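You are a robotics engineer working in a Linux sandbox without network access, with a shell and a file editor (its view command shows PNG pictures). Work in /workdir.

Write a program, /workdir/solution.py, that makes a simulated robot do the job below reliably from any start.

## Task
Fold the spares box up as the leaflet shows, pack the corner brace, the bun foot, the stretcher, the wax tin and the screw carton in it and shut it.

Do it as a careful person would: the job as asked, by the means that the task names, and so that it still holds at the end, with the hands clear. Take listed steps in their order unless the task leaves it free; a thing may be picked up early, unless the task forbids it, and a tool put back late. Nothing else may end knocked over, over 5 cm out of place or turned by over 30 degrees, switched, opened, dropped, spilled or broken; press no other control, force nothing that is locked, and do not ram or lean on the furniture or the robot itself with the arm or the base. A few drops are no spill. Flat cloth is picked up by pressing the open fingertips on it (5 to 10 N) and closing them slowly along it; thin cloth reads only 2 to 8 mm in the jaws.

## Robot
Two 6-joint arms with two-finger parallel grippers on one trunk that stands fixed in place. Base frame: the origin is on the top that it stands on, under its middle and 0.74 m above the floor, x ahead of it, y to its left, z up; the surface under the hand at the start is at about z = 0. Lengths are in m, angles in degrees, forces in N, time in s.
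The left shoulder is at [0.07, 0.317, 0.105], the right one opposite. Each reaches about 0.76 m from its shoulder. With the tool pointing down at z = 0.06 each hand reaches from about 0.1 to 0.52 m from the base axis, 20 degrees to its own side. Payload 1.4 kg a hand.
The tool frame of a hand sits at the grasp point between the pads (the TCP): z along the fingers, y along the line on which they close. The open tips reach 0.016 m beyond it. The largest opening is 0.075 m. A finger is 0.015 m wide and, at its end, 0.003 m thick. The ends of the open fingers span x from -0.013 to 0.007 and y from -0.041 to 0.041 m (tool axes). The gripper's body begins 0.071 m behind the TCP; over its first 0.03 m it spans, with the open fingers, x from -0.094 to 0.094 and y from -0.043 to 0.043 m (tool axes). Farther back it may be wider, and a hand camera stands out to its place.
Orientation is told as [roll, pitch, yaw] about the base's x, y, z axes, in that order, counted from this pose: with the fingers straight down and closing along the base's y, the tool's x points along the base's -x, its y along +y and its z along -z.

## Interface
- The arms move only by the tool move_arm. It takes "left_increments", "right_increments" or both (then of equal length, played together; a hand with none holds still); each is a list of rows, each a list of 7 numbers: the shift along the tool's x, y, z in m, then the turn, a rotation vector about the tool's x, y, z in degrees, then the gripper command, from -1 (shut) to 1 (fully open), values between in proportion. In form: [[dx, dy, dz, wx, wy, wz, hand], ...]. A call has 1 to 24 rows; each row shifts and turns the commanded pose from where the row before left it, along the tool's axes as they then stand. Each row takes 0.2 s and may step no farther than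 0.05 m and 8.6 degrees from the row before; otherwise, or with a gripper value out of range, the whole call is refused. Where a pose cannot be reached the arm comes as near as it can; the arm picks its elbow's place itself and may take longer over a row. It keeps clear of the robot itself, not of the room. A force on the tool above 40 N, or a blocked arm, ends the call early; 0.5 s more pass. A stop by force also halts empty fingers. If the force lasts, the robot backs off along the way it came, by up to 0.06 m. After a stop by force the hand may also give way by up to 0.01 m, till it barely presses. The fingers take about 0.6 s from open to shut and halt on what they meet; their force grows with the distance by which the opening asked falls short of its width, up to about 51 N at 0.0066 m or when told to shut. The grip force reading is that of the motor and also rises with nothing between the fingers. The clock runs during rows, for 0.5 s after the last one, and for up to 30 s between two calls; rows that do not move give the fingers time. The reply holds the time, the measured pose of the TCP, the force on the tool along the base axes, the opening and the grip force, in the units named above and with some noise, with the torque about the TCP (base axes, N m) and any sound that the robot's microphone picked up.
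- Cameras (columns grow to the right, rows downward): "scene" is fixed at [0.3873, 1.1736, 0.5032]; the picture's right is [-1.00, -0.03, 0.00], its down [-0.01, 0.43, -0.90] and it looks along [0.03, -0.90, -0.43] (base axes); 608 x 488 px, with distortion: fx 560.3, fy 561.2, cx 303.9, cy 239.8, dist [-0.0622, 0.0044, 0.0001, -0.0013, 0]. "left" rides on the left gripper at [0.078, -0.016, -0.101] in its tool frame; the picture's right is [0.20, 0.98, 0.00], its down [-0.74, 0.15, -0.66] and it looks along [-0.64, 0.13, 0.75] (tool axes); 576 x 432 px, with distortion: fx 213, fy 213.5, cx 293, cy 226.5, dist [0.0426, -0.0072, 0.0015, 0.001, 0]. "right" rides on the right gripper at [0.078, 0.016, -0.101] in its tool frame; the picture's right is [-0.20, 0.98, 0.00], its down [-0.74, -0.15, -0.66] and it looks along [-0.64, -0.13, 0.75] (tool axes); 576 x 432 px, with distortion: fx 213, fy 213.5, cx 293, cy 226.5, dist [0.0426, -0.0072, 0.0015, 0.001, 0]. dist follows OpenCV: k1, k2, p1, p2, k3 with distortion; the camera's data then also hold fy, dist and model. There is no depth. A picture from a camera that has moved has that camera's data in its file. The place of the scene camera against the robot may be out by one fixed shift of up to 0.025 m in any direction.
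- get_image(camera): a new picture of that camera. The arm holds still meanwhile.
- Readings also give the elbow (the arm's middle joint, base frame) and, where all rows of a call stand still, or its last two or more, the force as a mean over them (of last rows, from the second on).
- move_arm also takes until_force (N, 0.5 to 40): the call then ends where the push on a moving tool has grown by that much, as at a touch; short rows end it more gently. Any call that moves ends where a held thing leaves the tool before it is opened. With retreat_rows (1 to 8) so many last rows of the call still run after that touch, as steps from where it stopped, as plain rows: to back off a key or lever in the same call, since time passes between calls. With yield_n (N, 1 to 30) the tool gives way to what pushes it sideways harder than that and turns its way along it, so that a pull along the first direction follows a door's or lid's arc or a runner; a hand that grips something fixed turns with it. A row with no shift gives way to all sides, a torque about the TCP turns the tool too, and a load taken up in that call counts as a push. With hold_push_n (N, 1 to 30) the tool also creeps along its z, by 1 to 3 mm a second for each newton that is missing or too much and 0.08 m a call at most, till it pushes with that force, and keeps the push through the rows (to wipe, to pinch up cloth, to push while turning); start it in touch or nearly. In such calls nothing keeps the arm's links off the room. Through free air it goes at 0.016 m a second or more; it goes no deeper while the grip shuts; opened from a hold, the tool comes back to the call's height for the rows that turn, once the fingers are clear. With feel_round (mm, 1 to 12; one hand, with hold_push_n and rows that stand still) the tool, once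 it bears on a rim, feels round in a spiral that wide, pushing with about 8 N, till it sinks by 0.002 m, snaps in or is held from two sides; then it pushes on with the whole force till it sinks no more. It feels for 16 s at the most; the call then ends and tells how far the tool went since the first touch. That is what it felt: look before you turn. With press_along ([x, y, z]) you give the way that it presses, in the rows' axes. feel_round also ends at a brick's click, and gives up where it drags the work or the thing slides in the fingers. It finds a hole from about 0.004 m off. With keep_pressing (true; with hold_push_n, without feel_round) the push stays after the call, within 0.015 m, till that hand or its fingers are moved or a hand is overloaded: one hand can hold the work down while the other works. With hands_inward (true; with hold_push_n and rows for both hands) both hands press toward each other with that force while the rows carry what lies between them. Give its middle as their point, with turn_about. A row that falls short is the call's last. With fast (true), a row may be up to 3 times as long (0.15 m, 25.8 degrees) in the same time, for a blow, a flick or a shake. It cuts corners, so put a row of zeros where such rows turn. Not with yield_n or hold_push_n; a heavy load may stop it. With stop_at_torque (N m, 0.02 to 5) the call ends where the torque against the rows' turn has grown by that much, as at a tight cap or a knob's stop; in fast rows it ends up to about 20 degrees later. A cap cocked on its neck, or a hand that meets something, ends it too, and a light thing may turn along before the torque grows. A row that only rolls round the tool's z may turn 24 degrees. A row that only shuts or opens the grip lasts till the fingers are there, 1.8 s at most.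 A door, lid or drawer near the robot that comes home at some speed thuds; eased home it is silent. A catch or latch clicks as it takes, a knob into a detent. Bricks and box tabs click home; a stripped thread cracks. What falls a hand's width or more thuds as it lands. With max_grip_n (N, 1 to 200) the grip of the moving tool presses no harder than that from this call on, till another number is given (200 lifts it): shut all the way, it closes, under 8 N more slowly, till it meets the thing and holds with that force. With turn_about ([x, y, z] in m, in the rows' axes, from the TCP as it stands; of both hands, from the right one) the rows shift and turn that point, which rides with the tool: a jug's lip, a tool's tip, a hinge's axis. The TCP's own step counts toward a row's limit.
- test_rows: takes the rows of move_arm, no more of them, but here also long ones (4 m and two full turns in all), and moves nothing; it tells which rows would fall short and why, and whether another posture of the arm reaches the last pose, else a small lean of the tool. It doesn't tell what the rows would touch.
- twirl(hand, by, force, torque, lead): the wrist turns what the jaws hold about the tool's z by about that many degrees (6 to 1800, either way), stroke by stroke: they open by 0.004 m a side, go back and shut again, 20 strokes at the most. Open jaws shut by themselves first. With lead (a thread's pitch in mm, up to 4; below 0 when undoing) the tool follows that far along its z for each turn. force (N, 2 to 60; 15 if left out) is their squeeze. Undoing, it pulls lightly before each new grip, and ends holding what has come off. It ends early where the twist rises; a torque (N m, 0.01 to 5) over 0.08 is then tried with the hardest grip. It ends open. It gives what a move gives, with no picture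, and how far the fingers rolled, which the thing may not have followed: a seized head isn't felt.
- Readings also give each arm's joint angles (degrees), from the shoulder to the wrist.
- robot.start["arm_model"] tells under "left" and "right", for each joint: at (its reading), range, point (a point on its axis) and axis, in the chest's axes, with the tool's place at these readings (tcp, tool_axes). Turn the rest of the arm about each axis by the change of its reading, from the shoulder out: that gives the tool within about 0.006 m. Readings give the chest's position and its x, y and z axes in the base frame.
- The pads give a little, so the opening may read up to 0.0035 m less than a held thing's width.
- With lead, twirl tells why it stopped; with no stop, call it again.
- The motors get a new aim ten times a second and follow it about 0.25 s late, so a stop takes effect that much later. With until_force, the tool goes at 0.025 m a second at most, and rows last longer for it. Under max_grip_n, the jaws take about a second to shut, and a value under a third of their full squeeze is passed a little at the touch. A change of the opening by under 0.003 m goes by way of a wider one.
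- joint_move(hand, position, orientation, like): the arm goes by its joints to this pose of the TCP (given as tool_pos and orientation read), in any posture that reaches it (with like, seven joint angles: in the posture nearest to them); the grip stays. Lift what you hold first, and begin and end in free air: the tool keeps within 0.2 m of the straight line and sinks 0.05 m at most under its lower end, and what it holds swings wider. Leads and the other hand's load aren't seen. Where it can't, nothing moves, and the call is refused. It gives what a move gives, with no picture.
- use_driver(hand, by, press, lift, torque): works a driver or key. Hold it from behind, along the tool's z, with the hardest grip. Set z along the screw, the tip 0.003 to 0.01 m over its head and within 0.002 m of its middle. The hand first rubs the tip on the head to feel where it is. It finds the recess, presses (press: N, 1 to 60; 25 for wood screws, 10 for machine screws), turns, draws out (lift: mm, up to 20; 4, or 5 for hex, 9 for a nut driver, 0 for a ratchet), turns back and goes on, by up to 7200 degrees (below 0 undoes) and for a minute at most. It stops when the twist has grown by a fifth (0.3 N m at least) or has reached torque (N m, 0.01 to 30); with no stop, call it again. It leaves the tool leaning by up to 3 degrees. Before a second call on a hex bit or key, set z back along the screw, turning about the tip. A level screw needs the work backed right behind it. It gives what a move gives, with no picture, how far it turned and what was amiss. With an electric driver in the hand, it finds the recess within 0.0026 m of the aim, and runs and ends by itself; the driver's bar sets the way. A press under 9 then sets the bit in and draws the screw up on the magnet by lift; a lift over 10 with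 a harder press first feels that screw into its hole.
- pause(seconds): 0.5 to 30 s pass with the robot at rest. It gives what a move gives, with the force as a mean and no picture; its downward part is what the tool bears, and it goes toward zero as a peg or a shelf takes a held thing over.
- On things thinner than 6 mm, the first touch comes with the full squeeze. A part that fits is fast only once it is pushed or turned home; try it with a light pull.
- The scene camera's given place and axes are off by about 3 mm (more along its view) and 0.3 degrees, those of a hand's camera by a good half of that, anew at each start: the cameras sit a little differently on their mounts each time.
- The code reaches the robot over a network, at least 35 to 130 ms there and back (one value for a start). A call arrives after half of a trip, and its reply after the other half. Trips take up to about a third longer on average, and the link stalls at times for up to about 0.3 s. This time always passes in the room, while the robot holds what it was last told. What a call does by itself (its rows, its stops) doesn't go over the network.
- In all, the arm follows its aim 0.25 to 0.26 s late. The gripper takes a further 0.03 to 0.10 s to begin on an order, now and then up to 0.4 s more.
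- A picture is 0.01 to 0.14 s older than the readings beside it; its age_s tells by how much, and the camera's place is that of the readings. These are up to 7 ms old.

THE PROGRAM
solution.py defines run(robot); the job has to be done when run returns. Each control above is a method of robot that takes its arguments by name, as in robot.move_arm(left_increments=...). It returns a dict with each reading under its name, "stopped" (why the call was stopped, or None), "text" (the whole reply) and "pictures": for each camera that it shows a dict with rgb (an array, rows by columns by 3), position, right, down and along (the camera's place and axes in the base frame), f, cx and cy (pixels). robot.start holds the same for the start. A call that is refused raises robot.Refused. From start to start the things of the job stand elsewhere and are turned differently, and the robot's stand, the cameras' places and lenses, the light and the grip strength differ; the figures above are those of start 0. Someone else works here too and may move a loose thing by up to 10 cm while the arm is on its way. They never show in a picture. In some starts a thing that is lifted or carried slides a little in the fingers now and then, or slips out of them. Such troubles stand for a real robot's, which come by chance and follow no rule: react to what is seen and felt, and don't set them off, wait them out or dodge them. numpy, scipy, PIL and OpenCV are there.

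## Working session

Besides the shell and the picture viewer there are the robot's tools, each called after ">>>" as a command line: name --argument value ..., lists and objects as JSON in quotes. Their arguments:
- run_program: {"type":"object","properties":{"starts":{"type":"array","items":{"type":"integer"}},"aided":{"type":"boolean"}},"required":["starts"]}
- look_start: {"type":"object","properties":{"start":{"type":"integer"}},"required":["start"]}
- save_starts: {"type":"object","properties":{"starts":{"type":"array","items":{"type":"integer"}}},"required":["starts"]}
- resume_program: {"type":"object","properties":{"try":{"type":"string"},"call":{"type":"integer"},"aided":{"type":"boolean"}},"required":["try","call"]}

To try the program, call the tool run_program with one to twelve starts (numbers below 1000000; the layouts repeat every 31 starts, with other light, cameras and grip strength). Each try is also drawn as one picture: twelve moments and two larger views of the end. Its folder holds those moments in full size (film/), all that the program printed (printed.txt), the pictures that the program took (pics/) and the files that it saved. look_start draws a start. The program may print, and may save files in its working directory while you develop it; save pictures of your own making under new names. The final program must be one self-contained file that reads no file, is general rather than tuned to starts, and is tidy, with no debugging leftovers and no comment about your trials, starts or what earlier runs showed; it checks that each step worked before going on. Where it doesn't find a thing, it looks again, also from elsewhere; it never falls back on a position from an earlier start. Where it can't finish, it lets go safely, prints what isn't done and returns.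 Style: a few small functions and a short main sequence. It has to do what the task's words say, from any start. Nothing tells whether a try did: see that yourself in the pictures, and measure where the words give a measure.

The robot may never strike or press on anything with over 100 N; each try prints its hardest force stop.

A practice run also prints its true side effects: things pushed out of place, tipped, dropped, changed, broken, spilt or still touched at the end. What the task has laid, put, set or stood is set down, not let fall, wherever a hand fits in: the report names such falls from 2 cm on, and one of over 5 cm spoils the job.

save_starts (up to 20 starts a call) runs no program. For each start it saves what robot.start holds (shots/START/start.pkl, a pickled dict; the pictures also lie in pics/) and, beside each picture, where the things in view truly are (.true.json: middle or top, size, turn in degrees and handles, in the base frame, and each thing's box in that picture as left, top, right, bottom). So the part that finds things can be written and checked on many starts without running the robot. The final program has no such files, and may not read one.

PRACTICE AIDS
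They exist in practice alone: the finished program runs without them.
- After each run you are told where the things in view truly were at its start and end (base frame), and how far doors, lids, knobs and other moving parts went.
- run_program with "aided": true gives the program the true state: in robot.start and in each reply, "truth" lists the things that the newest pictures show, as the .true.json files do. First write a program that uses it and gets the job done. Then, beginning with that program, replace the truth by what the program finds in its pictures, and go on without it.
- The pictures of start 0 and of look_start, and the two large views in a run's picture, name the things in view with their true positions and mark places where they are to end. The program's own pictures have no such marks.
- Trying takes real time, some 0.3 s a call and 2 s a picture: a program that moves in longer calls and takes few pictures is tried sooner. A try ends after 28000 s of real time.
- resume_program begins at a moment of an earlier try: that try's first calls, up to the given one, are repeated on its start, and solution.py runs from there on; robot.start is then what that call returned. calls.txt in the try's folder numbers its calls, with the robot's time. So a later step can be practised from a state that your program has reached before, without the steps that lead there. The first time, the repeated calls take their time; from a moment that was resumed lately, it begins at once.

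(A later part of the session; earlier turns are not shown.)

```bash
cd /workdir && cat src/40_arms.py src/55_look.py src/80_pack.py
```

```text
# ---------------------------------------------------------------- moving the arms

Step = namedtuple("Step", "pose width load", defaults=[np.zeros(6)])
PARKED = {LEFT: np.array([70.0, -3, 78, 70, 0, 0]), RIGHT: np.array([32.0, -20, 85, 75, 0, 0])}
DETOUR = np.array([15, 20, 25, 20, 15, 25])
FULL_GRIP = 200


class Slipped(Snag):
    """What the hand held has left it."""


class Jolted(Snag):
    """The force on the hand has stopped it."""


def exerting(T, width, *pushes, moment=(0, 0, 0)):
    """A step that exerts a moment and forces, each given with the point where it acts."""
    force = sum((np.array(f, float) for f, _ in pushes), np.zeros(3))
    moment = sum((np.cross(p - place(T), f) for f, p in pushes), np.array(moment, float))
    return Step(T, width, np.r_[force @ T[:3, :3], moment @ T[:3, :3]])


def moved(T, steps):
    return [step._replace(pose=T @ step.pose) for step in steps]


def bearable(hand, q, bent):
    """How many times as far the joints could give way before the robot takes its arm to be blocked."""
    behind = norm(place(links(hand, q + bent)[-1]) - place(links(hand, q)[-1]), axis=-1)
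    return 1 / np.maximum(behind / 106, np.abs(bent).max(-1) / 14 + 0.01)


class Arms:
    """Moves the hands by true poses, and has them push by aiming beyond what they touch."""

    def __init__(self, robot):
        self.robot, self.reply = robot, robot.start
        self.error = {hand: np.zeros(6) for hand in FOOT}
        self.command = {hand: self.read(hand) for hand in FOOT}
        self.step = {hand: Step(self.pose(hand), self.width(hand)) for hand in FOOT}
        self.refused = {hand: [] for hand in FOOT}
        self.rests, self.heard = dict.fromkeys(FOOT, 0), ""

    def read(self, hand):
        T = shift(*np.multiply(self.reply[hand + "_tool_pos"], 1000))
        T[:3, :3] = Rotation.from_euler("xyz", self.reply[hand + "_orientation"], degrees=True).as_matrix()
        return STAND[hand] @ shift(*-FOOT[hand]) @ T @ DOWN

    def angles(self, hand):
        q = joints(hand, self.read(hand) @ inv(TCP))
        return q + sag(hand, q) + self.error[hand]

    def pose(self, hand):
        return links(hand, self.angles(hand))[-1]

    def width(self, hand):
        return self.reply[hand + "_width"] * 1000

    def correct(self, hand, stand, error):
        """Take note of where the arm truly stands and how far its joints are from their readings."""
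        q = joints(hand, self.step[hand].pose) + error - self.error[hand]
        self.command[hand], STAND[hand] = stand @ inv(STAND[hand]) @ self.command[hand], stand
        self.error[hand], self.step[hand] = error, self.step[hand]._replace(pose=links(hand, q)[-1])

    def aim(self, hand, step):
        q = joints(hand, step.pose)
        bent = give(hand, q, step.load)
        q = q + bent * min(bearable(hand, q, bent), 1) - sag(hand, q) - self.error[hand]
        return links(hand, np.clip(q, *JOINT_RANGE))[-1] @ TCP

    def send(self, hand, aims, carrying, options):
        """Go through pairs of a commanded pose and an opening, a row for each unless it is too far."""
        while aims:
            poses, rows, goals = [self.command[hand]], [], []
            while len(rows) < 24 and sum(goals) < len(aims):
                T, width = aims[sum(goals)]
                count = rows_needed(poses[-1], T, 46, 8)
                poses.append(between(poses[-1], T, 1 / count))
                change = inv(poses[-2]) @ poses[-1]
                rows.append(np.r_[place(change) / 1000, rotation(change), np.clip(width / 37.5 - 1, -1, 1)].tolist())
                goals.append(count == 1)
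            self.reply = self.robot.move_arm(**{hand + "_increments": rows}, **options)
            self.heard += " ".join(re.findall("heard:.*", self.reply["text"]))
            early = re.search(r"(?:out of reach|stopped in).*?row (\d+)", self.reply["text"])
            done = min(int(early[1]), len(rows)) if early else len(rows)
            self.command[hand], aims = poses[done], aims[max(sum(goals[:done]), 1):]
            if early or self.reply["stopped"]:
                self.interrupted(hand, carrying)

    def interrupted(self, hand, carrying):
        """Give up the move, unless it was only card that eased off the fingers."""
        why, other = self.reply["stopped"] or "out of reach", OTHER[hand]
        if "robot's body" in self.reply["text"]:
            self.refused[hand].append(joints(hand, self.command[hand] @ inv(TCP)))
        for each in FOOT if self.reply["stopped"] else [hand]:
            if self.reply["stopped"] or not self.step[hand].load.any():
                self.command[each] = between(self.read(each), self.command[each], 0.07)
            self.rests[each] = 0
        if "held thing" in why and not carrying:
            if self.step[other].load.any():
                self.move(other, self.step[other])
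            return
        self.step[hand] = Step(self.pose(hand), self.step[hand].width)
        if "held thing" in why:
            raise Slipped("it slipped from the fingers")
        raise (Jolted if "force" in why else Snag)(f"the {hand} arm fell short ({why.split(';')[0]})")

    def settle(self, hand):
        """With the hand at rest in free air, its reading tells where a stop has left the commanded pose."""
        self.rests[hand] += 1
        self.command[hand] = between(self.command[hand], self.read(hand), 1 / self.rests[hand])

    def move(self, hand, *steps, pace=20, rows=1, hold=0, grip=None, carrying=False):
        """Go straight from step to step, by at most pace mm a row, and stay at the last for hold rows."""
        aims = []
        for step in steps:
            last, self.step[hand] = self.step[hand], step
            count = max(rows, rows_needed(last.pose, step.pose, pace, 7.5))
            for part in np.arange(1, count + 1) / count:
                width, load = (a + (b - a) * part for a, b in zip(last[1:], step[1:]))
                aims.append((self.aim(hand, Step(between(last.pose, step.pose, part), width, load)), width))
        self.send(hand, aims + aims[-1:] * hold, carrying, {"max_grip_n": grip} if grip else {})

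    def set_jaws(self, hand, width, grip=FULL_GRIP):
        self.move(hand, self.step[hand]._replace(width=width), grip=grip)
        return self.width(hand)


def free_room(job, hand, q, width, ignoring=()):
    """Room around an arm at these joint angles, with the other one where it is."""
    arms, other = job.arms, OTHER[hand]
    centres, read = balls(hand, q, width), q - arms.error[hand]
    aimed = balls(other, joints(other, arms.command[other] @ inv(TCP)), arms.width(other))
    return np.min([own_room(hand, read, width, arms.refused[hand]), job.scene.room(centres, ignoring),
                   gap_between(centres, balls(other, arms.angles(other), arms.width(other))) + 5,
                   gap_between(as_read(hand, balls(hand, read, width)), as_read(other, aimed))], axis=0)


def travel(job, hand, T, width, cargo=None):
    """Take a hand through free air to a pose; cargo is the corners of what it holds, in its frame."""
    def room(q):
        found = free_room(job, hand, q, max(width, job.arms.width(hand)))
        if cargo is None:
            return found
        corners = apply(links(hand, q)[-1], cargo)
        return np.minimum(found, np.minimum(job.scene.distance(corners), corners[..., 2]).min(-1))

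    if job.arms.step[hand].load.any():
        here = Step(job.arms.pose(hand), job.arms.step[hand].width)
        job.arms.move(hand, here, *moved(shift(z=22), [here]), rows=5)
    start, goal = joints(hand, job.arms.step[hand].pose), joints(hand, T)
    try:
        way = route(start, goal, room, 28, DETOUR)
    except Snag:
        way = np.vstack([route(start, PARKED[hand], room, 28, DETOUR), route(PARKED[hand], goal, room, 28, DETOUR)])
    gone = np.r_[0, np.cumsum(norm(np.diff(way, axis=0) * (1.2, 1.2, 1, 1, 0.8, 0.6), axis=1))]
    marks = np.linspace(0, gone[-1], int(gone[-1] / (4.5 if cargo is None else 3)) + 2)[1:]
    poses = links(hand, vector(*(np.interp(marks, gone, column) for column in way.T)))[-1]
    job.arms.move(hand, *(Step(pose, width) for pose in poses), pace=46, hold=2, carrying=cargo is not None)
    job.arms.settle(hand)


def park(job, hand):
    if norm(job.arms.angles(hand) - PARKED[hand]) > 8:
        travel(job, hand, links(hand, PARKED[hand])[-1], 0)


def let_go(job):
    """Ease off both hands, open them a little and lift them clear."""
    arms = job.arms
    for hand in FOOT:
        with suppress(Snag):
            arms.move(hand, Step(arms.pose(hand), arms.step[hand].width), rows=5)
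    for hand in FOOT:
        T = arms.pose(hand)
        if T[2, 3] < 100:
            with suppress(Snag):
                width = arms.set_jaws(hand, min(75, arms.width(hand) + 20))
                ups = np.r_[shift(z=115 - T[2, 3]) @ T @ spin(Y, -np.arange(0, 40, 5)), T @ shift(z=[-60, -25])]
                room = free_room(job, hand, joints(hand, ups), width, ["box"])
                arms.move(hand, Step(ups[np.argmax(np.minimum(room, 5))], width), pace=8)


# ---------------------------------------------------------------- looking

SEEN = 0.5
Sighting = namedtuple("Sighting", "score box angles")


def viewpoints(job, hand, target, distance, spread=1.0):
    """Hand poses with room around them whose camera has a point in plain sight; and how steeply each looks down."""
    turn, lean, tilt, ahead, aside, farther = np.random.default_rng(0).uniform(-1, 1, (6, 700))
    outward = target - FOOT[hand]
    T = spin(Z, atan(outward[1], outward[0]) + 70 * spread * turn) @ spin(X, 25 * spread * lean) @ hand_down(0, 22 + 42 * tilt)
    seen = shift(*place(job.eyes.mount[hand])) @ spin(Y, 7 * ahead - 17) @ spin(X, 10 * aside) @ shift(z=distance * (1 + 0.2 * spread * farther))
    T = shift(*(target - place(T @ seen)).T) @ T
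    room = free_room(job, hand, joints(hand, T), 0)
    T, seen = (each[room > np.clip(room.max() - 15, 18, 30)] for each in (T, seen))
    if not len(T):
        raise Snag("there is nowhere to look from")
    return T, -(T @ seen)[:, 2, 2]


def look_at(job, hand, target, distance=250, merit=lambda cameras: 0):
    """A picture of a point from well above it, not from where the hand is, and from a camera pose of high merit."""
    poses, steep = viewpoints(job, hand, target, distance)
    way = norm(joints(hand, poses) - job.arms.angles(hand), axis=1)
    travel(job, hand, poses[np.argmax(steep + merit(poses @ job.eyes.mount[hand]) - way / 600 - (way < 15))], 0)
    return job.eyes.picture(job, hand)


def look_all_round(job, hand, target, count):
    """Pictures of a point from postures as different as can be."""
    poses, steep = viewpoints(job, hand, target, 290, 1.3)
    poses = poses[steep > min(0.6, np.median(steep))]
    q = joints(hand, poses) / (15, 15, 20, 25, 20, 45)
    chosen = [int(np.argmin(norm(joints(hand, poses) - job.arms.angles(hand), axis=1)))]
    while len(chosen) < count:
        chosen.append(int(np.argmax(norm(q[:, None] - q[chosen], axis=-1).min(1))))
    views = []
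    while chosen:
        here = chosen.pop(0)
        with suppress(Snag):
            travel(job, hand, poses[here], 0)
            views.append(job.eyes.picture(job, hand))
        chosen.sort(key=lambda k: norm(q[k] - q[here]))
    return views


def survey(job):
    """Find the blank and the leaflet, learn the arms' errors from the blank, and find the loose things."""
    scene = job.scene
    overview = job.eyes.picture(job, "scene")
    scene.places["leaflet"], _ = fit_thing(scene, "leaflet", [overview], guesses_near(on_bench((460, 170, -93)), 220, 30, 20000), (16, 12, 8, 5, 4))
    scene.box, _ = fit_box(overview, on_bench(HOME), {}, guesses_near(on_bench(HOME), 200, 90, 9000), (25, 18, 12, 8, 5, 3))
    views = []
    for hand, target in ((LEFT, shift(0, -50)), (RIGHT, shift(0, -190))):
        park(job, OTHER[hand])
        views += look_all_round(job, hand, place(scene.box @ target), 14)
    calibrate(job, views)
    scene.places["leaflet"], _ = fit_thing(scene, "leaflet", views, guesses_near(scene.places["leaflet"], 30, 4), (16, 10, 6, 4, 3))
    for name in ("tape measure", "wax tin", "screw carton", "stretcher", "bun foot", "corner brace"):
        hunt(job, name, views)
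    find_spare(job, "tape measure", RIGHT)


def hunt(job, name, views):
    """Find a thing in these pictures, or else look for it all over the bench."""
    spots = [(RIGHT, 420, -220), (RIGHT, 560, -180), (RIGHT, 580, -340), (RIGHT, 270, -160),
             (LEFT, 220, 470), (LEFT, 480, 470), (LEFT, 290, 660), (LEFT, 260, 220), (LEFT, 250, 0)]
    if SOLIDS[name].colour == "wood":
        spots = spots[4:] + spots[:4]
    while True:
        T, score = fit_thing(job.scene, name, views)
        if score > SEEN:
            job.scene.places[name] = T
            return
        if not spots:
            raise Snag(f"the {name} is nowhere to be seen")
        hand, *spot = spots.pop(0)
        with suppress(Snag):
            park(job, OTHER[hand])
            views = [look_at(job, hand, place(on_bench((*spot, 0))), 300)]


def check_spare(job, hand, name):
    """Look whether a spare is still where it was."""
    before = job.scene.places[name]
    T, score = fit_thing(job.scene, name, [job.eyes.picture(job, hand)], guesses_near(before, 8, 8), (4, 2, 1.2, 1))
    if score < 0.3 or norm(place(T - before)) > 10:
        raise Snag(f"the {name} has moved")


def find_spare(job, name, hand):
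    """Take a close look at a spare, wherever it has got to."""
    places = job.scene.places
    for _ in range(3):
        before = places[name]
        view = look_at(job, hand, place(before), 160 + 0.65 * SOLIDS[name].size[0])
        T, score = fit_thing(job.scene, name, [view], np.vstack([guesses_near(before, reach, 180, 3000) for reach in (25, 70)]))
        if score > SEEN and norm(place(T - before)) < 25:
            places[name] = T
            return
        hunt(job, name, [view])
    raise Snag(f"the {name} can't be made out")


def check_box(job, hand):
    scene = job.scene
    box, score = fit_box(job.eyes.picture(job, hand), scene.box, scene.angles, guesses_near(scene.box, 8, 2), (5, 3, 2, 1, 0.7))
    if score < 0.15:
        raise Snag("the box has moved")
    scene.move_box(box)


def inspect(job, *creases):
    """Look at the box from above for its pose, and for the angles of some creases."""
    scene = job.scene
    focus = scene.box @ (folded(PANELS[creases[0]].parent, scene.angles) @ PANELS[creases[0]].crease if creases else shift(0, -40))

    def merit(cameras):
        x, y, z = apply(inv(cameras) @ scene.box, rim(scene.angles)).T
        _, outward, up = place(inv(focus) @ cameras).T
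        return np.mean((np.abs(x) < 1.25 * z) & (y > -z) & (y < 0.1 * z), axis=0) + 0.3 * ramp(atan(-outward, up), 5, 22)

    def read(angles, unsure, guesses=guesses_near(scene.box, 25, 6), reaches=(12, 8, 5, 3, 2, 1)):
        box, score = fit_box(view, scene.box, angles, guesses, reaches, unsure)
        for _ in range(2 * bool(creases)):
            angles = {**angles, **fit_angles(view, box, angles, creases)}
            box, score = fit_box(view, box, angles, guesses_near(box, 6, 2), (3, 2, 1))
        return Sighting(score, box, angles)

    view = look_at(job, LEFT, place(focus) * 0.65 + place(scene.box @ shift(0, -70)) * 0.35, 250 if creases else 300, merit)
    best = read(scene.angles, job.unsure)
    if job.unsure and (square := read({**scene.angles, **dict.fromkeys(job.unsure, 90)}, [])).score > best.score:
        best = square
    if best.score < 0.4:
        afar = read(scene.angles, job.unsure, guesses_near(scene.box, 130, 45, 5000), (25, 18, 12, 8, 5, 3, 2, 1))
        best = afar if afar.score > best.score + 0.05 else best
    if best.score < 0.28:
        raise Snag("the box can't be made out")
    scene.move_box(best.box)
    scene.angles.update(best.angles)
    job.unsure = []


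def look_again(job):
    if job.arms.error[LEFT].any():
        park(job, RIGHT)
        inspect(job, *job.unsure)


# ---------------------------------------------------------------- packing

# Where each spare lies in the box; the strip behind the front wall stays free for the lid's flap.
SLOTS = {"stretcher": flat(0, -63, 0), "corner brace": flat(42, 37, 0), "screw carton": flat(56, -16, 90),
         "bun foot": flat(-57, 27, 0), "wax tin": flat(-9, -20, 0)}
Grasp = namedtuple("Grasp", "skew grip lean")


def backed_off(T, distance=62):
    return T @ shift(z=-distance)


def opened(name, T, lean, extra):
    """The step with the jaws that much wider than a spare, and the lower fingertip no lower for it."""
    width = np.minimum(SOLIDS[name].size[1] + extra, 75)
    return Step(shift(z=np.abs(sin(lean)) * (width - SOLIDS[name].size[1]) / 2) @ T, width)


def grasps(job, name, hand):
    """The ways in which a hand can grip a spare where it lies, the best first."""
    length, width, tall = SOLIDS[name].size
    facings, skews = (np.arange(0, 360, 15), [0]) if SOLIDS[name].rounding else ([0, 180], [0, -12, 12, -24, 24])
    facing, skew, tilt, lean, along = grid(facings, skews, np.r_[-32:40:8, 40:53:3], [0, -12, 12, -24, 24, -34, 34, -44, 44],
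                                           [0, -35, 35] if length > 100 else [0])
    low = 1.5 + 6 * np.abs(sin(tilt)) + (tall - 21) * (SOLIDS[name].rounding == 0) / 2
    grip = (flat(along, 0, facing) @ shift((tall / 2 - low) * np.tan(np.radians(tilt - 20)), 4 * sin(lean), low + np.abs(sin(lean)) * width / 2)
            @ spin(X, lean) @ hand_down(0, tilt))
    T, opening, _ = opened(name, job.scene.places[name] @ spin(Z, skew) @ grip, lean, 24)
    room = np.minimum(free_room(job, hand, joints(hand, T), opening, [name, "bench"]),
                      free_room(job, hand, joints(hand, backed_off(T)), opening))
    cost = np.abs(tilt - 18) / 3 + np.abs(lean) + np.abs(skew) + np.abs(along) - 2 * np.minimum(room, 10)
    return [Grasp(skew[k], grip[k], lean[k]) for k in np.argsort(cost) if room[k] > 0]


def lifted(T, part=1):
    """Straight up by a wall's height, and a little back so as to stay in reach."""
    return shift(z=part * (WALL + 10)) @ backed_off(T, part * 10)


def transfer(job, name, targets, hands, squarely=False):
    """Move a spare to the first of the targets that a hand can set it down on; False if there is none."""
    for hand in hands:
        best, most = None, -3
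        for grasp in [g for g in grasps(job, name, hand) if not squarely or (abs(g.lean) <= 12 and not g.skew)][:80]:
            T, opening, _ = opened(name, targets @ grasp.grip, grasp.lean, 9)
            room = np.full(len(T), 8.0)
            for part in (0, 1, 0.5, 0.25, 0.75):
                if (hopeful := room > most + 1).any():
                    found = free_room(job, hand, joints(hand, lifted(T[hopeful], part)), opening, [name, "bench"])
                    room[hopeful] = np.minimum(room[hopeful], found)
            if room.max() > most + 1:
                best, most = (grasp, targets[np.argmax(room)]), room.max()
            if most > 2:
                break
        if best:
            carry_spare(job, name, hand, *best)
            return True
    return False


def carry_spare(job, name, hand, grasp, target):
    """Pick a spare up and set it down on the target; if that fails with it still in the hand, where it was."""
    arms, places = job.arms, job.scene.places
    take_hold(job, name, hand, grasp)
    origin = places.pop(name) @ spin(Z, grasp.skew)
    try:
        arms.move(hand, Step(backed_off(arms.step[hand].pose, 40), 0), pace=10, carrying=True)
        set_down(job, name, hand, grasp, target)
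    except Snag as snag:
        last = arms.pose(hand) @ inv(grasp.grip)
        with suppress(Snag):
            if not isinstance(snag, Slipped) and name not in places:
                set_down(job, name, hand, grasp, origin)
        places.setdefault(name, flat(*place(last)[:2], heading(last)))
        raise
    find_spare(job, name, hand)


def take_hold(job, name, hand, grasp):
    arms, places = job.arms, job.scene.places

    def around(extra):
        return opened(name, places[name] @ spin(Z, grasp.skew) @ grasp.grip, grasp.lean, extra)

    planned = around(24)
    travel(job, hand, backed_off(planned.pose), planned.width)
    check_spare(job, hand, name)
    arms.move(hand, Step(backed_off(around(24).pose, 45), planned.width), around(24), pace=7, hold=2)
    arms.move(hand, around(0), rows=5, grip=20)
    if abs(arms.set_jaws(hand, 0, grip=20) - SOLIDS[name].size[1] + 1) > 5 + abs(grasp.lean) / 4:
        raise Snag(f"the {name} isn't gripped right")


def set_down(job, name, hand, grasp, target):
    arms, T = job.arms, target @ grasp.grip
    travel(job, hand, lifted(T), 0, cargo=apply(inv(grasp.grip), along_outline(footprint(name), 15)[0]))
    arms.move(hand, Step(shift(z=12) @ T, 0), pace=10, carrying=True)
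    arms.move(hand, Step(T, 0), pace=4, hold=2, carrying=True)
    job.scene.places[name] = target
    clear = opened(name, T, grasp.lean, 9)
    arms.set_jaws(hand, arms.width(hand))
    arms.move(hand, clear, rows=3, hold=3)
    arms.move(hand, Step(lifted(clear.pose), clear.width), pace=10)


def footprint(name):
    x, y, _ = SOLIDS[name].size / 2
    return np.array([(x, y, 0), (-x, y, 0), (-x, -y, 0), (x, -y, 0)])


def free_spots(job, name, near, avoid):
    """Poses on the bench where a spare would lie clear of all else and of the points to avoid, the nearest first."""
    poses = on_bench(vector(*grid(np.arange(100, 570, 25), np.arange(-380, 620, 25), np.arange(0, 360, 30))))
    points = apply(poses, along_outline(footprint(name), 25)[0])
    taken = np.vstack([avoid, cover(job.scene.box, job.scene.angles)])
    room = np.min([job.scene.distance(points, [name, "box"]) - 30, cKDTree(taken[:, :2]).query(points[..., :2])[0] - 30,
                   apply(inv(BENCH), points)[..., 0] - 50, *(norm(points - foot, axis=-1) - 130 for foot in FOOT.values())], axis=0)
    poses = poses[room.min(-1) > 0]
    return poses[np.argsort(norm(place(poses) - near, axis=1), kind="stable")[:600]]


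def cover(box, angles):
    """Points all over the bench under the box."""
    points = rim(angles)
    return apply(box, vector(*grid(*np.linspace(points.min(0), points.max(0), 20).T[:2]), 0))


def set_aside(job, name, avoid):
    """Move a spare out of the way of the points to avoid, and of the box at home."""
    here = place(job.scene.places[name])
    hand = min(FOOT, key=lambda each: norm(here - FOOT[each]))
    park(job, OTHER[hand])
    find_spare(job, name, hand)
    spots = free_spots(job, name, 0.85 * here + 0.15 * FOOT[hand], np.vstack([avoid, cover(on_bench(HOME), {})]))
    if not transfer(job, name, spots, [hand, OTHER[hand]]):
        raise Snag(f"the {name} is in the way and can't be moved")


def pack(job, name):
    """Lay a spare in the box, by way of a handier place if need be."""
    scene = job.scene
    turns = spin(Z, np.arange(0, 360, 15 if SOLIDS[name].rounding else 180))
    for _ in range(4):
        if scene.is_packed(name):
            return
        here = place(scene.places[name])
        hand = min(FOOT, key=lambda each: norm(here - FOOT[each]))
        park(job, OTHER[hand])
        find_spare(job, name, hand)
        if transfer(job, name, scene.box @ shift(z=CARD) @ SLOTS[name] @ turns, [hand], squarely=True):
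            continue
        if hand == RIGHT:
            handier = scene.box @ shift(10, -205, CARD) @ spin(Z, np.arange(0, 360, 15))
        else:
            handier = free_spots(job, name, 0.6 * here + 0.4 * FOOT[LEFT], np.zeros((0, 3)))
        if not transfer(job, name, handier, [hand, OTHER[hand]]):
            break
    raise Snag(f"no hand can bring the {name} to the box")
```

```bash
cd /workdir && cat src/50_see.py src/60_stage.py
```

```text
# ---------------------------------------------------------------- pictures

def ramp(value, low, high):
    return np.clip((value - low) / (high - low), 0, 1)


# How much a pixel has each colour, from how much lighter, redder and yellower than the bench it is.
COLOURS = {"card": lambda light, red, yellow: ramp(red + yellow, 0.08, 0.34) * ramp(np.abs(red - 0.66 * yellow), 0.14, 0.08),
           "wood": lambda light, red, yellow: ramp(red - 0.66 * yellow, 0.04, 0.13) * ramp(red, 0.08, 0.2),
           "yellow": lambda light, red, yellow: ramp(yellow - 1.5 * red, 0.1, 0.3),
           "green": lambda light, red, yellow: ramp(yellow - 1.5 * red, 0.15, 0.45) * ramp(red - 0.09 * yellow, 0.02, -0.01),
           "paper": lambda light, red, yellow: ramp(light, 0.2, 0.45) * ramp(red + yellow, 0.25, 0.15),
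           "blue": lambda light, red, yellow: ramp(red + yellow, -0.12, -0.4),
           "carton": lambda light, *hues: np.maximum(COLOURS["paper"](light + 0.1, *hues), COLOURS["blue"](light, *hues))}


class View:
    """A picture, with its lens, its camera's pose and the part of it that the robot hides."""

    def __init__(self, picture, camera):
        self.camera, self.dist = camera, np.array(picture.get("dist", np.zeros(5)), float)
        self.lens = np.array([[picture["f"], 0, picture["cx"] - 0.5], [0, picture.get("fy", picture["f"]), picture["cy"] - 0.5], [0, 0, 1]])
        self.pose = shift(*np.multiply(picture["position"], 1000))
        self.pose[:3, :3] = Rotation.from_matrix(np.column_stack([picture[k] for k in ("right", "down", "along")])).as_matrix()
        r, g, b = cv2.split(np.log(cv2.GaussianBlur(np.asarray(picture["rgb"], np.float32), (0, 0), 0.7) + 8))
        self.tones = np.array([g, r - g, g - b])
        self.shown = np.ones(g.shape, np.float32)

    def project(self, points, pose=None):
        """The pixels of points, far outside the picture where the lens can't see them; and pixels to a mm there."""
        pose = self.pose if pose is None else pose
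        seen = (points - place(pose)) @ pose[:3, :3]
        depth = np.maximum(seen[..., 2], norm(seen[..., :2], axis=-1) / 4 + 0.1)
        x, y = seen[..., 0] / depth, seen[..., 1] / depth
        k1, k2, p1, p2, k3 = self.dist
        r2 = np.minimum(x * x + y * y, 3.2)
        scale = 1 + r2 * (k1 + r2 * (k2 + r2 * k3))
        u, v = x * scale + 2 * p1 * x * y + p2 * (r2 + 2 * x * x), y * scale + p1 * (r2 + 2 * y * y) + 2 * p2 * x * y
        return vector(u, v) * self.lens.diagonal()[:2] + self.lens[:2, 2], self.lens[0, 0] / depth

    def on_level(self, pixels, z):
        """The points at height z that these pixels show."""
        x, y = cv2.undistortPoints(np.reshape(pixels, (-1, 1, 2)).astype(float), self.lens, self.dist)[:, 0].T
        rays = vector(x, y, 1) @ self.pose[:3, :3].T
        return place(self.pose) + rays * (z - self.pose[2, 3]) / np.minimum(rays[:, 2:], -1e-3)

    def blot(self, mask, corners):
        """Clear the part of a mask that a convex body covers."""
        points = np.linspace(corners[:, None], corners, 9).reshape(-1, 3)
        points = points[(points - place(self.pose)) @ self.pose[:3, 2] > -30]
        if len(points):
            cv2.fillConvexPoly(mask, cv2.convexHull(self.project(points)[0].round().astype(np.int32)), 0)

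    def colour(self, name):
        return COLOURS[name](*self.tones).astype(np.float32)


def sample(image, pixels):
    rows = pixels.reshape(-1, pixels.shape[-2], 2).astype(np.float32)
    return cv2.remap(image, rows, None, cv2.INTER_LINEAR).reshape(pixels.shape[:-1])


class Eyes:
    """Takes pictures, and knows how the cameras sit and how they show the grey of the bench."""

    def __init__(self, robot):
        self.robot, self.grey, self.given = robot, {}, {}
        for hand in FOOT:
            tool = shift(*np.multiply(robot.start[hand + "_tool_pos"], 1000))
            tool[:3, :3] = Rotation.from_matrix(np.transpose(robot.start["arm_model"][hand]["tool_axes"])).as_matrix()
            self.given[hand] = TCP @ inv(tool) @ View(robot.start["pictures"][hand], hand).pose
        self.mount = dict(self.given)

    def picture(self, job, camera):
        view = View(self.robot.get_image(camera=camera)["pictures"][camera], camera)
        if camera in FOOT:
            q = joints(camera, STAND[camera] @ shift(*-FOOT[camera]) @ view.pose @ inv(self.given[camera]))
            view.joints = q + sag(camera, q)
            view.pose = links(camera, view.joints + job.arms.error[camera])[-1] @ self.mount[camera]
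        for hand in FOOT:
            self.hide_arm(view, hand, job.arms.angles(hand), job.arms.width(hand))
        self.balance(view)
        return view

    def hide_arm(self, view, hand, q, width):
        own = len(HAND_BALLS) + 2 if hand == view.camera else 0
        centres = np.vstack([balls(hand, q, width)[own:], apply(STAND[hand], np.outer((30, 90, 150), Z))])
        pixels, scales = view.project(centres)
        for pixel, radius in zip(pixels.astype(int).tolist(), scales * (np.r_[RADII[own:], 45, 45, 45] + 8)):
            cv2.circle(view.shown, pixel, int(min(radius, 250)), 0, -1)
        if own:
            T = view.pose @ inv(self.mount[hand])
            finger = np.vstack([vector(*grid((8, -8), (-1.5, 5), 2)), vector(*grid((9, -72), (-3, 29), -74))]) + Y * width / 2
            for part in (finger, finger * (1, -1, 1), vector(*grid((9, -96), np.array([1, -1]) * max(52, width / 2 + 30), (-72, -150)))):
                view.blot(view.shown, apply(T, part))

    def balance(self, view):
        """Make the picture's tones relative to the bench's."""
        pixels = view.project(apply(BENCH, vector(*grid(np.arange(30, 400, 12), np.arange(-440, 700, 12), 0))))[0]
        tones = np.array([sample(tone, pixels) for tone in view.tones]).T
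        grey = (sample(view.shown, pixels) == 1) & (np.abs(tones[:, 1:].sum(1)) < 0.2) & (tones[:, 0] > 4.2)
        known = self.grey.setdefault(view.camera, [])
        if grey.sum() > 60:
            known.append(np.median(tones[grey], axis=0))
        view.tones -= np.median(known or [(4.7, 0, 0)], axis=0).astype(np.float32)[:, None, None]


def search(score, guesses, reaches, arm):
    """The best of the guesses (x, y, heading), refined at ever shorter reach, and its score; arm is the thing's radius."""
    random = np.random.default_rng(0)
    for reach in reaches:
        scores = np.concatenate([score(flat(*guesses[k:k + 1000].T), reach) for k in range(0, len(guesses), 1000)])
        best = guesses[np.argsort(-scores)[:8]]
        guesses = np.vstack([best, best.repeat(25, 0) + random.normal(size=(200, 3)) * reach * (0.6, 0.6, 35 / arm)])
    return flat(*best[0]), scores.max()


def guesses_near(T, distance, turn, count=200):
    spread = np.random.default_rng(1).uniform(-1, 1, (count, 3)) * (distance, distance, turn)
    return vector(T[0, 3], T[1, 3], heading(T)) + np.vstack([np.zeros(3), spread])


# ---------------------------------------------------------------- finding the box

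def depth_inside(name, points):
    """How far points of the flat blank lie inside a panel's outline."""
    corners = PANELS[name].corners
    inward = np.cross(Z, np.roll(corners, -1, 0) - corners)
    inward /= norm(inward, axis=1)[:, None]
    return (points @ inward.T - dot(corners, inward)).min(-1)


def panel_edges(name):
    """Points on a panel's free edges and on its own crease, the way along them, and which are on the crease."""
    points, along, side = along_outline(PANELS[name].corners, 6)
    crease = (side == len(PANELS[name].corners) - 1) & (name != "floor")
    joined = np.max([depth_inside(other, points + np.cross(along, Z) * 0.3) for other in PANELS], axis=0) > 0
    return [each[crease | ~joined] for each in (points + Z * CARD / 2, along, crease)]


EDGES = {name: panel_edges(name) for name in PANELS}


def box_edges(angles):
    """Points on the box's edges, points a mm along them, a mm outside and on the card's face; and which of them make a line."""
    points, sharp = [], []
    shape = np.broadcast(0, *angles.values()).shape
    for name, (on, along, crease) in EDGES.items():
        T = np.broadcast_to(folded(name, angles), shape + (4, 4))
        points.append([apply(T, on + offset) for offset in (0, along, np.cross(along, Z), np.outer(~crease, Z * CARD / 2))])
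        sharp.append(~crease | (np.broadcast_to(angles.get(name, 0), shape)[..., None] > 40))
    return *np.concatenate(points, axis=-2), np.concatenate(sharp, axis=-1)


def unhidden(points, eye, angles):
    """Which points no panel hides from the eye, all in the box's frame."""
    clear = True
    for name in PANELS:
        T = shift(z=-CARD / 2) @ inv(folded(name, angles))
        a, b = apply(T, points), apply(T, [eye])
        part = a[..., 2] / (a[..., 2] - b[..., 2] + 1e-9)
        clear = clear & ~((part > 0.02) & (part < 1) & (depth_inside(name, a + (b - a) * part[..., None]) > -1.5))
    return clear


def across(view, on, along, outside, pose=None):
    """Pixels of points on edges, the outward way across the edges in the picture, and pixels to a mm."""
    pixels, scale = view.project(on, pose)
    way = (view.project(along, pose)[0] - pixels)[..., ::-1] * (1, -1)
    way /= norm(way, axis=-1, keepdims=True) + 1e-9
    return pixels, way * np.sign(dot(view.project(outside, pose)[0] - pixels, way))[..., None], scale


def edge_match(view, box, angles, used=slice(None)):
    """A function that tells, for poses of the box, how well each of the edge points used shows, and if it should."""
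    *points, sharp = box_edges(angles)
    points, card = [each[..., used, :] for each in points], view.colour("card")
    sharp = sharp[..., used] & unhidden(points[0], place(inv(box) @ view.pose), angles)

    def match(boxes, reach):
        *edges, faces = (apply(boxes, each) for each in points)
        pixels, way, scale = across(view, *edges)
        pixels += way * np.abs(dot(view.project(faces)[0] - pixels, way))[..., None]
        way *= np.maximum(reach * scale, 1.3)[..., None]
        (card_in, light_in, shown_in), (card_out, light_out, shown_out) = (
            [sample(image, side) for image in (card, view.tones[0], view.shown)] for side in (pixels - way, pixels + way))
        shading = card_in * card_out * ramp(np.abs(light_in - light_out), 0.03, 0.3) * (reach < 6)
        shown = sharp * shown_in * shown_out
        return (card_in - card_out + 0.7 * shading) * shown, shown

    return match


def hangs_on(name, creases):
    return name is not None and (name in creases or hangs_on(PANELS[name].parent, creases))


def fit_box(view, box, angles, guesses, reaches, unsure=()):
    """The pose of the box by the panels that hang on no unsure crease, and the share of their edges that show where they should."""
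    sure = np.concatenate([np.full(len(edges[0]), not hangs_on(name, unsure)) for name, edges in EDGES.items()])
    match = edge_match(view, box, angles, np.flatnonzero(sure)[::1 + len(guesses) // 2000])
    fitted, _ = search(lambda boxes, reach: match(boxes, reach)[0].sum(-1) - np.minimum(norm(place(boxes - box), axis=-1), 30) / 6,
                       guesses, reaches, 170)
    found, shown = np.sum(match(fitted, 3), axis=1)
    return fitted, found / (shown + 10)


def fit_angles(view, box, angles, creases):
    """The angles of one or two creases."""
    best, count = ((56, 61), (44, 17))[len(creases) - 1]
    for span, reaches in ((best + 3, (2 * len(creases), 4 * len(creases))), (7, (1.5, 3))):
        trials = best + vector(*grid(*[np.linspace(-span, span, count)] * len(creases)))
        match = edge_match(view, box, {**angles, **dict(zip(creases, trials.T))})
        best = trials[np.argmax(sum((found - 0.1 * shown).sum(-1) for found, shown in (match(box, reach) for reach in reaches)))]
    return dict(zip(creases, best))


def flat_outline():
    """Points on the top edge of the flat blank where it borders on the bench, as box_edges gives them."""
    on, along, outside, _, sharp = box_edges({})
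    free = sharp & (np.max([depth_inside(name, on + 7 * (outside - on)) for name in PANELS], axis=0) < -3)
    free &= ~((on[:, 1] > 190) & (np.abs(np.abs(on[:, 0]) - 56) < 20))  # the tabs
    return np.array([on, along, outside])[:, free] + Z * CARD / 2


def find_outline(view, pose, outline, reach):
    """The points of the blank's outline that show within reach pixels of their place, their pixels and the way across."""
    pixels, way, _ = across(view, *outline, pose)
    steps = np.arange(-reach - 2, reach + 2.1, 0.5)
    lines = pixels[:, None] + way[:, None] * steps[:, None]
    profile = sample(view.colour("card") if reach > 4 else view.tones.sum(0), lines)
    drop = profile[:, :-4] - profile[:, 4:]
    peak = np.maximum(drop - 0.7 * drop.max(1, keepdims=True), 0) * (np.abs(np.arange(drop.shape[1]) - drop.argmax(1)[:, None]) < 4)
    offset = peak @ steps[2:-2] / (peak.sum(1) + 1e-9)
    good = (drop.max(1) > 0.12) & (np.abs(offset) < reach) & (sample(view.shown, lines).min(1) == 1)
    return good, (pixels + way * offset[:, None])[good], way[good]


def calibrate(job, views):
    """Fit the blank's pose and each arm's joint errors, camera mount and stand to the blank's outline."""
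    eyes, box, outline = job.eyes, job.scene.box, flat_outline()
    of_arm = [0.5, 0.5, 0.5, 3, 2, 4, 1.5, 1.5, 1.5, 0.15, 0.15, 0.15, 12, 4, 1.5, 0.3, 0.4]
    doubt = np.r_[30, 30, 5, of_arm * 2, np.tile([0.1, 0.05, 0.05, 0.05, 0.05, 0.08], len(views))]
    found = np.zeros(len(doubt))

    def arm(hand, x):
        return motion(FOOT[hand] + x[12:15], (x[15], x[16] - 0.9, 0)), x[:6], eyes.given[hand] @ motion(x[6:9], x[9:12])

    def poses(view, x):
        stand, error, mount = arm(view.camera, x[3:20])
        return stand @ inv(STAND[view.camera]) @ links(view.camera, view.joints + error + x[20:])[-1] @ mount, box @ flat(*x[:3])

    parts = [np.r_[:3, np.arange(3, 20) + 17 * (view.camera == RIGHT), 37 + 6 * k:43 + 6 * k] for k, view in enumerate(views)]
    for reach in (60, 50, 40, 32, 25, 20, 14, 10, 6, 4, 3, 3):
        stiff, misses = np.diag(doubt ** -2.0), []
        pull = stiff @ found
        for view, part in zip(views, parts):
            camera, blank_pose = poses(view, found[part])
            good, pixels, way = find_outline(view, camera, apply(blank_pose, outline), reach)
            miss = np.array([dot(view.project(apply(B, outline[0, good]), C)[0] - pixels, way)
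                             for C, B in (poses(view, x) for x in found[part] + 1e-4 * np.eye(27, 26, -1))])
            slope, weight = (miss[1:] - miss[0]) / 1e-4, 1 / (max(0.45, reach / 8) ** 2 + miss[0] ** 2)
            stiff[np.ix_(part, part)] += slope * weight @ slope.T
            pull[part] += slope * weight @ miss[0]
            misses += [np.median(np.abs(miss[0])) if good.sum() > 20 else reach]
        found -= np.linalg.solve(stiff, pull)
    if np.percentile(misses, 80) > 0.4:
        raise Snag("the blank's outline doesn't fit the pictures")
    for view, part in zip(views, parts):
        view.pose, job.scene.box = poses(view, found[part])
    for hand, x in zip(FOOT, found[3:37].reshape(2, 17)):
        stand, error, eyes.mount[hand] = arm(hand, x)
        job.arms.correct(hand, stand, error)


# ---------------------------------------------------------------- finding the other things

def looks(name):
    """The colour and the corners of each convex part by which a thing is known."""
    if name == "leaflet":
        return [("paper", apply(spin(X, LEAFLET_SLOPE), vector(*grid((-0.5, 0.5), (0, 1), 0)) * LEAFLET))]
    colour, size, _, corners = SOLIDS[name]
    top = corners[corners[:, 2] == size[2]]
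    block, (x, angle) = vector(*grid((48, 68), (-10.5, 10.5), (0, 21))), grid((-48, 48), np.arange(0, 360, 45))
    return {"stretcher": [(colour, vector(x, 9.5 * cos(angle), 10.5 + 9.5 * sin(angle))), (colour, block), (colour, block * (-1, 1, 1))],
            "screw carton": [(colour, top), ("blue", np.maximum(top, (-size[0], 9, 0)))],
            "wax tin": [(colour, top * (0.88, 0.88, 1))],
            "tape measure": [(colour, corners * (0.88, 0.88, 1))]}.get(name, [(colour, corners)])


def silhouette_match(view, colour, shown, corners, reach):
    """For convex bodies, how much more of a colour lies just inside their outline than outside, and how much shows."""
    pixels, scale = view.project(corners)
    ways = vector(cos(np.arange(0, 360, 15)), sin(np.arange(0, 360, 15)))
    hull = np.take_along_axis(pixels, np.argmax(pixels @ ways.T, axis=1)[..., None], axis=1)
    sides = np.roll(hull, -1, 1) - hull
    length = norm(sides, axis=-1) + 1e-6
    out = sides[..., ::-1] * (1, -1) / length[..., None] * np.maximum(reach * scale.mean(1), 1.2)[:, None, None]
    found = visible = 0
    for part in (0.1, 0.3, 0.5, 0.7, 0.9):
        inner, outer = hull + part * sides - out, hull + part * sides + out
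        weight = sample(shown, inner) * sample(shown, outer) * length / length.sum(1, keepdims=True) / 5
        found, visible = found + dot(sample(colour, inner) - sample(colour, outer), weight), visible + weight.sum(1)
    return np.array([found, visible]) * np.minimum(2 * scale.mean(1), 1) ** 2


def blob_guesses(view, colour, level):
    """A guess at every heading for each patch of a colour on the bench."""
    _, _, stats, centres = cv2.connectedComponentsWithStats(cv2.morphologyEx(np.uint8(colour > 0.5), cv2.MORPH_CLOSE, np.ones((3, 3))))
    points = view.on_level(centres, level)
    across_bench = apply(inv(BENCH), points)[:, 0]
    area = stats[:, cv2.CC_STAT_AREA] / view.project(points)[1] ** 2
    points = points[(area > 250) & (area < 15000) & (across_bench > 0) & (across_bench < BENCH_DEPTH + 10) & (norm(points, axis=1) < 1150)]
    return [guesses_near(shift(*point), 22, 180, 1500) for point in points]


def fit_thing(scene, name, views, guesses=None, reaches=(7, 5, 3, 2, 1.2, 1)):
    """The pose of a thing that fits the pictures best, and how well (0 to 1)."""
    parts, images = looks(name), []
    level = shift(z=scene.places[name][2, 3] if name in scene.places and guesses is not None else 0)
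    for view in views:
        shown = view.shown.copy()
        for other, T in scene.places.items():
            for colour, corners in looks(other):
                if other != name and colour in ("paper", "green", parts[0][0]):
                    view.blot(shown, apply(T, corners + 4 * np.sign(corners - corners.mean(0)) * (1 + (colour != "wood"))))
        images += [(view, view.colour(colour), shown, corners) for colour, corners in parts]
    if guesses is None:
        guesses = [each for view, colour, shown, corners in images[::len(parts)] for each in blob_guesses(view, colour * shown, corners[:, 2].mean())]
        if not guesses:
            return None, 0
        guesses = np.vstack(guesses)[::1 + len(guesses) // 5]

    def score(poses, reach):
        found, visible = sum(silhouette_match(*each, apply(level @ poses, corners), reach) for *each, corners in images) / len(parts)
        return found / np.maximum(visible + 0.1, 0.8)

    T, _ = search(score, guesses, reaches, norm(parts[-1][1][:, :2], axis=1).max())
    return level @ T, score(T[None], max(3, reaches[-1]))[0]


# ---------------------------------------------------------------- bringing the box where a fold can be made
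# A plan gives each hand's steps in the box's frame; with two hands, the second one holds still.

HOME = np.array([271, 197, 3])  # the spot on the bench where both hands reach the box
FORWARD = np.array([265, 426, -1])  # where the left hand reaches all of the lid


def hand_down(facing=0, tilt=0):
    """The fingers downward, with the side away from the camera facing that way and tilted up."""
    return spin(Z, facing) @ DOWN @ spin(Y, -tilt)


def on_bench(spots):
    return BENCH @ flat(*np.moveaxis(np.asarray(spots, float), -1, 0))


def spot_of(T):
    T = inv(BENCH) @ T
    return vector(T[0, 3], T[1, 3], heading(T))


def above(hand, step):
    """The step from which a hand comes down on a wall: higher, and leaning toward its arm's foot to stay in reach."""
    out = place(step.pose) - place(inv(on_bench(HOME)) @ shift(*FOOT[hand]))
    pivot = shift(*place(step.pose)) @ spin(Z, atan(out[1], out[0]))
    return Step(shift(z=50) @ pivot @ spin(Y, -8) @ inv(pivot) @ step.pose, step.width)


def plan_room(job, plan, boxes, ignoring=SPARES):
    """The least room that the arms have in a plan, for each of these poses of the box."""
    found, bulk, aimed = [], [], []
    for hand, steps in plan.items():
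        poses, widths, loads = (np.array(column) for column in zip(*steps))
        q = joints(hand, boxes[..., None, :, :] @ poses)
        bent = give(hand, q, loads)
        share = bearable(hand, q, bent)
        read = q + bent * np.minimum(share, 1)[..., None] - job.arms.error[hand]
        bulk.append(balls(hand, q, widths))
        aimed.append(as_read(hand, balls(hand, read, widths)))
        found += [own_room(hand, each, widths, job.arms.refused[hand]) for each in (q - job.arms.error[hand], read)]
        found += [35 * share - 20, (norm(place(boxes[..., None, :, :] @ poses) - FOOT[hand], axis=-1) - 8 * norm(loads[:, :3], axis=1)) / 5,
                  job.scene.room(bulk[-1], ["box", "bench", *ignoring])]
    if len(bulk) == 2:
        found += [gap_between(moving, still[..., -1:, :, :]) + spare for (moving, still), spare in ((bulk, 5), (aimed, 0))]
    return np.min([room.min(-1) for room in found], axis=0)


def box_room(scene, boxes):
    """Room around the box at these poses, but for the spares."""
    points = apply(boxes, rim(scene.angles, 30))
    column = np.hypot(norm((points - place(STAND[LEFT]))[..., :2], axis=-1), 8 * np.maximum(12 - points[..., 2], 0)) - 60
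    return np.minimum(scene.distance(points, ["box", *SPARES]), column).min(-1)


def clear_of_walls(angles, steps):
    """Whether a hand keeps off the panels that stand at these angles."""
    edges = rim(angles, 8)
    centres = np.array([apply(step.pose, hand_balls(step.width)) for step in steps])
    return (norm(centres[..., None, :] - edges[edges[:, 2] > 15], axis=-1) > HAND_BALLS[:, 3:4] + CARD).all()


def in_the_way(job, points, wanted):
    scene = job.scene
    return [name for name in SPARES if name in scene.places and not scene.is_packed(name)
            and (to_solid(points, name, scene.places[name]) < wanted).any()]


def stage(job, plan, *choices):
    """Choose a plan's arguments from the choices, moving the box and the spares as far as it needs."""
    options, plans = zip(*((option, steps) for option in product(*choices) if (steps := plan(*option))))
    for tries_left in (2, 1, 0):
        room = np.array([plan_room(job, each, job.scene.box) for each in plans])
        if room.max() > 2 * tries_left:
            break
        carry_box(job, best_spot(job, plans))
    else:
        raise Snag("the hands have no room for it")
    best = np.argmax(np.minimum(room, 15) * [0.6 ** job.tried.count(option) if each > 0 else 1 for option, each in zip(options, room)])
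    job.tried.append(options[best])
    for hand, steps in plans[best].items():
        swept = np.array([balls(hand, joints(hand, step.pose), step.width) for step in moved(job.scene.box, steps)])
        for name in in_the_way(job, swept, RADII + 6):
            set_aside(job, name, swept[swept[..., 2] < 60])
    return options[best]


def box_spots(scene, middle):
    """Spots where the box has room, the nearest to the middle first."""
    away = np.random.default_rng(0).normal(size=(1500, 3)) * np.linspace(0, 1.5, 1500)[:, None] ** 0.5
    spots = middle + away[np.argsort(norm(away * (1, 2, 1), axis=1))] * (30, 80, 9)
    return spots[box_room(scene, on_bench(spots)) > 14]


def best_spot(job, plans):
    """A spot nearby where one of the plans has ample room."""
    spots, room = box_spots(job.scene, spot_of(job.scene.box)), np.zeros(0)
    while len(room) < len(spots) and room.max(initial=0) < max(15 - len(room) / 30, 5):
        boxes = on_bench(spots[len(room):len(room) + 40])
        room = np.r_[room, np.max([plan_room(job, plan, boxes) for plan in plans], axis=0)]
    if room.max(initial=0) <= 0:
        raise Snag("the box has no place where the hands can get at it")
    return spots[np.argmax(np.minimum(room, 14))]


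def act(job, hand, *steps, **options):
    """Make steps that are given in the box's frame."""
    job.arms.move(hand, *moved(job.scene.box, steps), **options)


def approach(job, hand, step):
    """Bring a hand to a step above the box, and look whether the box is still where it was."""
    before = job.scene.box
    travel(job, hand, before @ step.pose, step.width)
    check_box(job, hand)
    if norm(place(before @ step.pose) - place(job.scene.box @ step.pose)) > 12:
        raise Snag("the box has moved")


def wall_grips(angles):
    """Ways to hold the box by a wall that stands: the steps above it and on it."""
    for name, middle in (("front wall", 3), ("right side", 0), ("left side", 0)):
        if angles.get(name, 0) > 65:
            for tilt, along, facing in product((10, -10, 30), (0, -45, 45), (0, 180)):
                T = PANELS[name].crease @ shift(along, -middle, 26) @ hand_down(facing, tilt)
                yield [above(LEFT, Step(T, 50)), Step(T, 50)]


def carry_box(job, spot):
    """Slide the box to a spot on the bench, holding it by a wall."""
    scene, start = job.scene, spot_of(job.scene.box)
    way = route(start, spot, lambda spots: box_room(scene, on_bench(spots)), 14, np.array([25, 50, 8]))
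    boxes = on_bench(way[2::3])
    swept = apply(boxes, rim(scene.angles, 12))
    for name in in_the_way(job, swept, 10):
        gaps = to_solid(swept, name, scene.places[name]).min(-1)
        if gaps.min() < gaps[0] - 1:
            set_aside(job, name, swept.reshape(-1, 3))
    grips = list(wall_grips(scene.angles))
    room = [plan_room(job, {LEFT: steps}, boxes).min() for steps in grips]
    if max(room, default=0) <= 0:
        raise Snag("the box can't be held to move it")
    over, on = grips[np.argmax(np.minimum(room, 20))]
    park(job, RIGHT)
    approach(job, LEFT, over)
    act(job, LEFT, on, pace=12)
    job.arms.set_jaws(LEFT, 0)
    job.arms.move(LEFT, *(Step(box @ on.pose, 0) for box in boxes), pace=12, hold=2)
    scene.move_box(boxes[-1])
    job.arms.set_jaws(LEFT, 45)
    act(job, LEFT, over)
    inspect(job)


def bring_to(job, middle):
    for spot in box_spots(job.scene, middle)[:1]:
        if rows_needed(job.scene.box, on_bench(spot), 12, 3) > 1:
            carry_box(job, spot)
```

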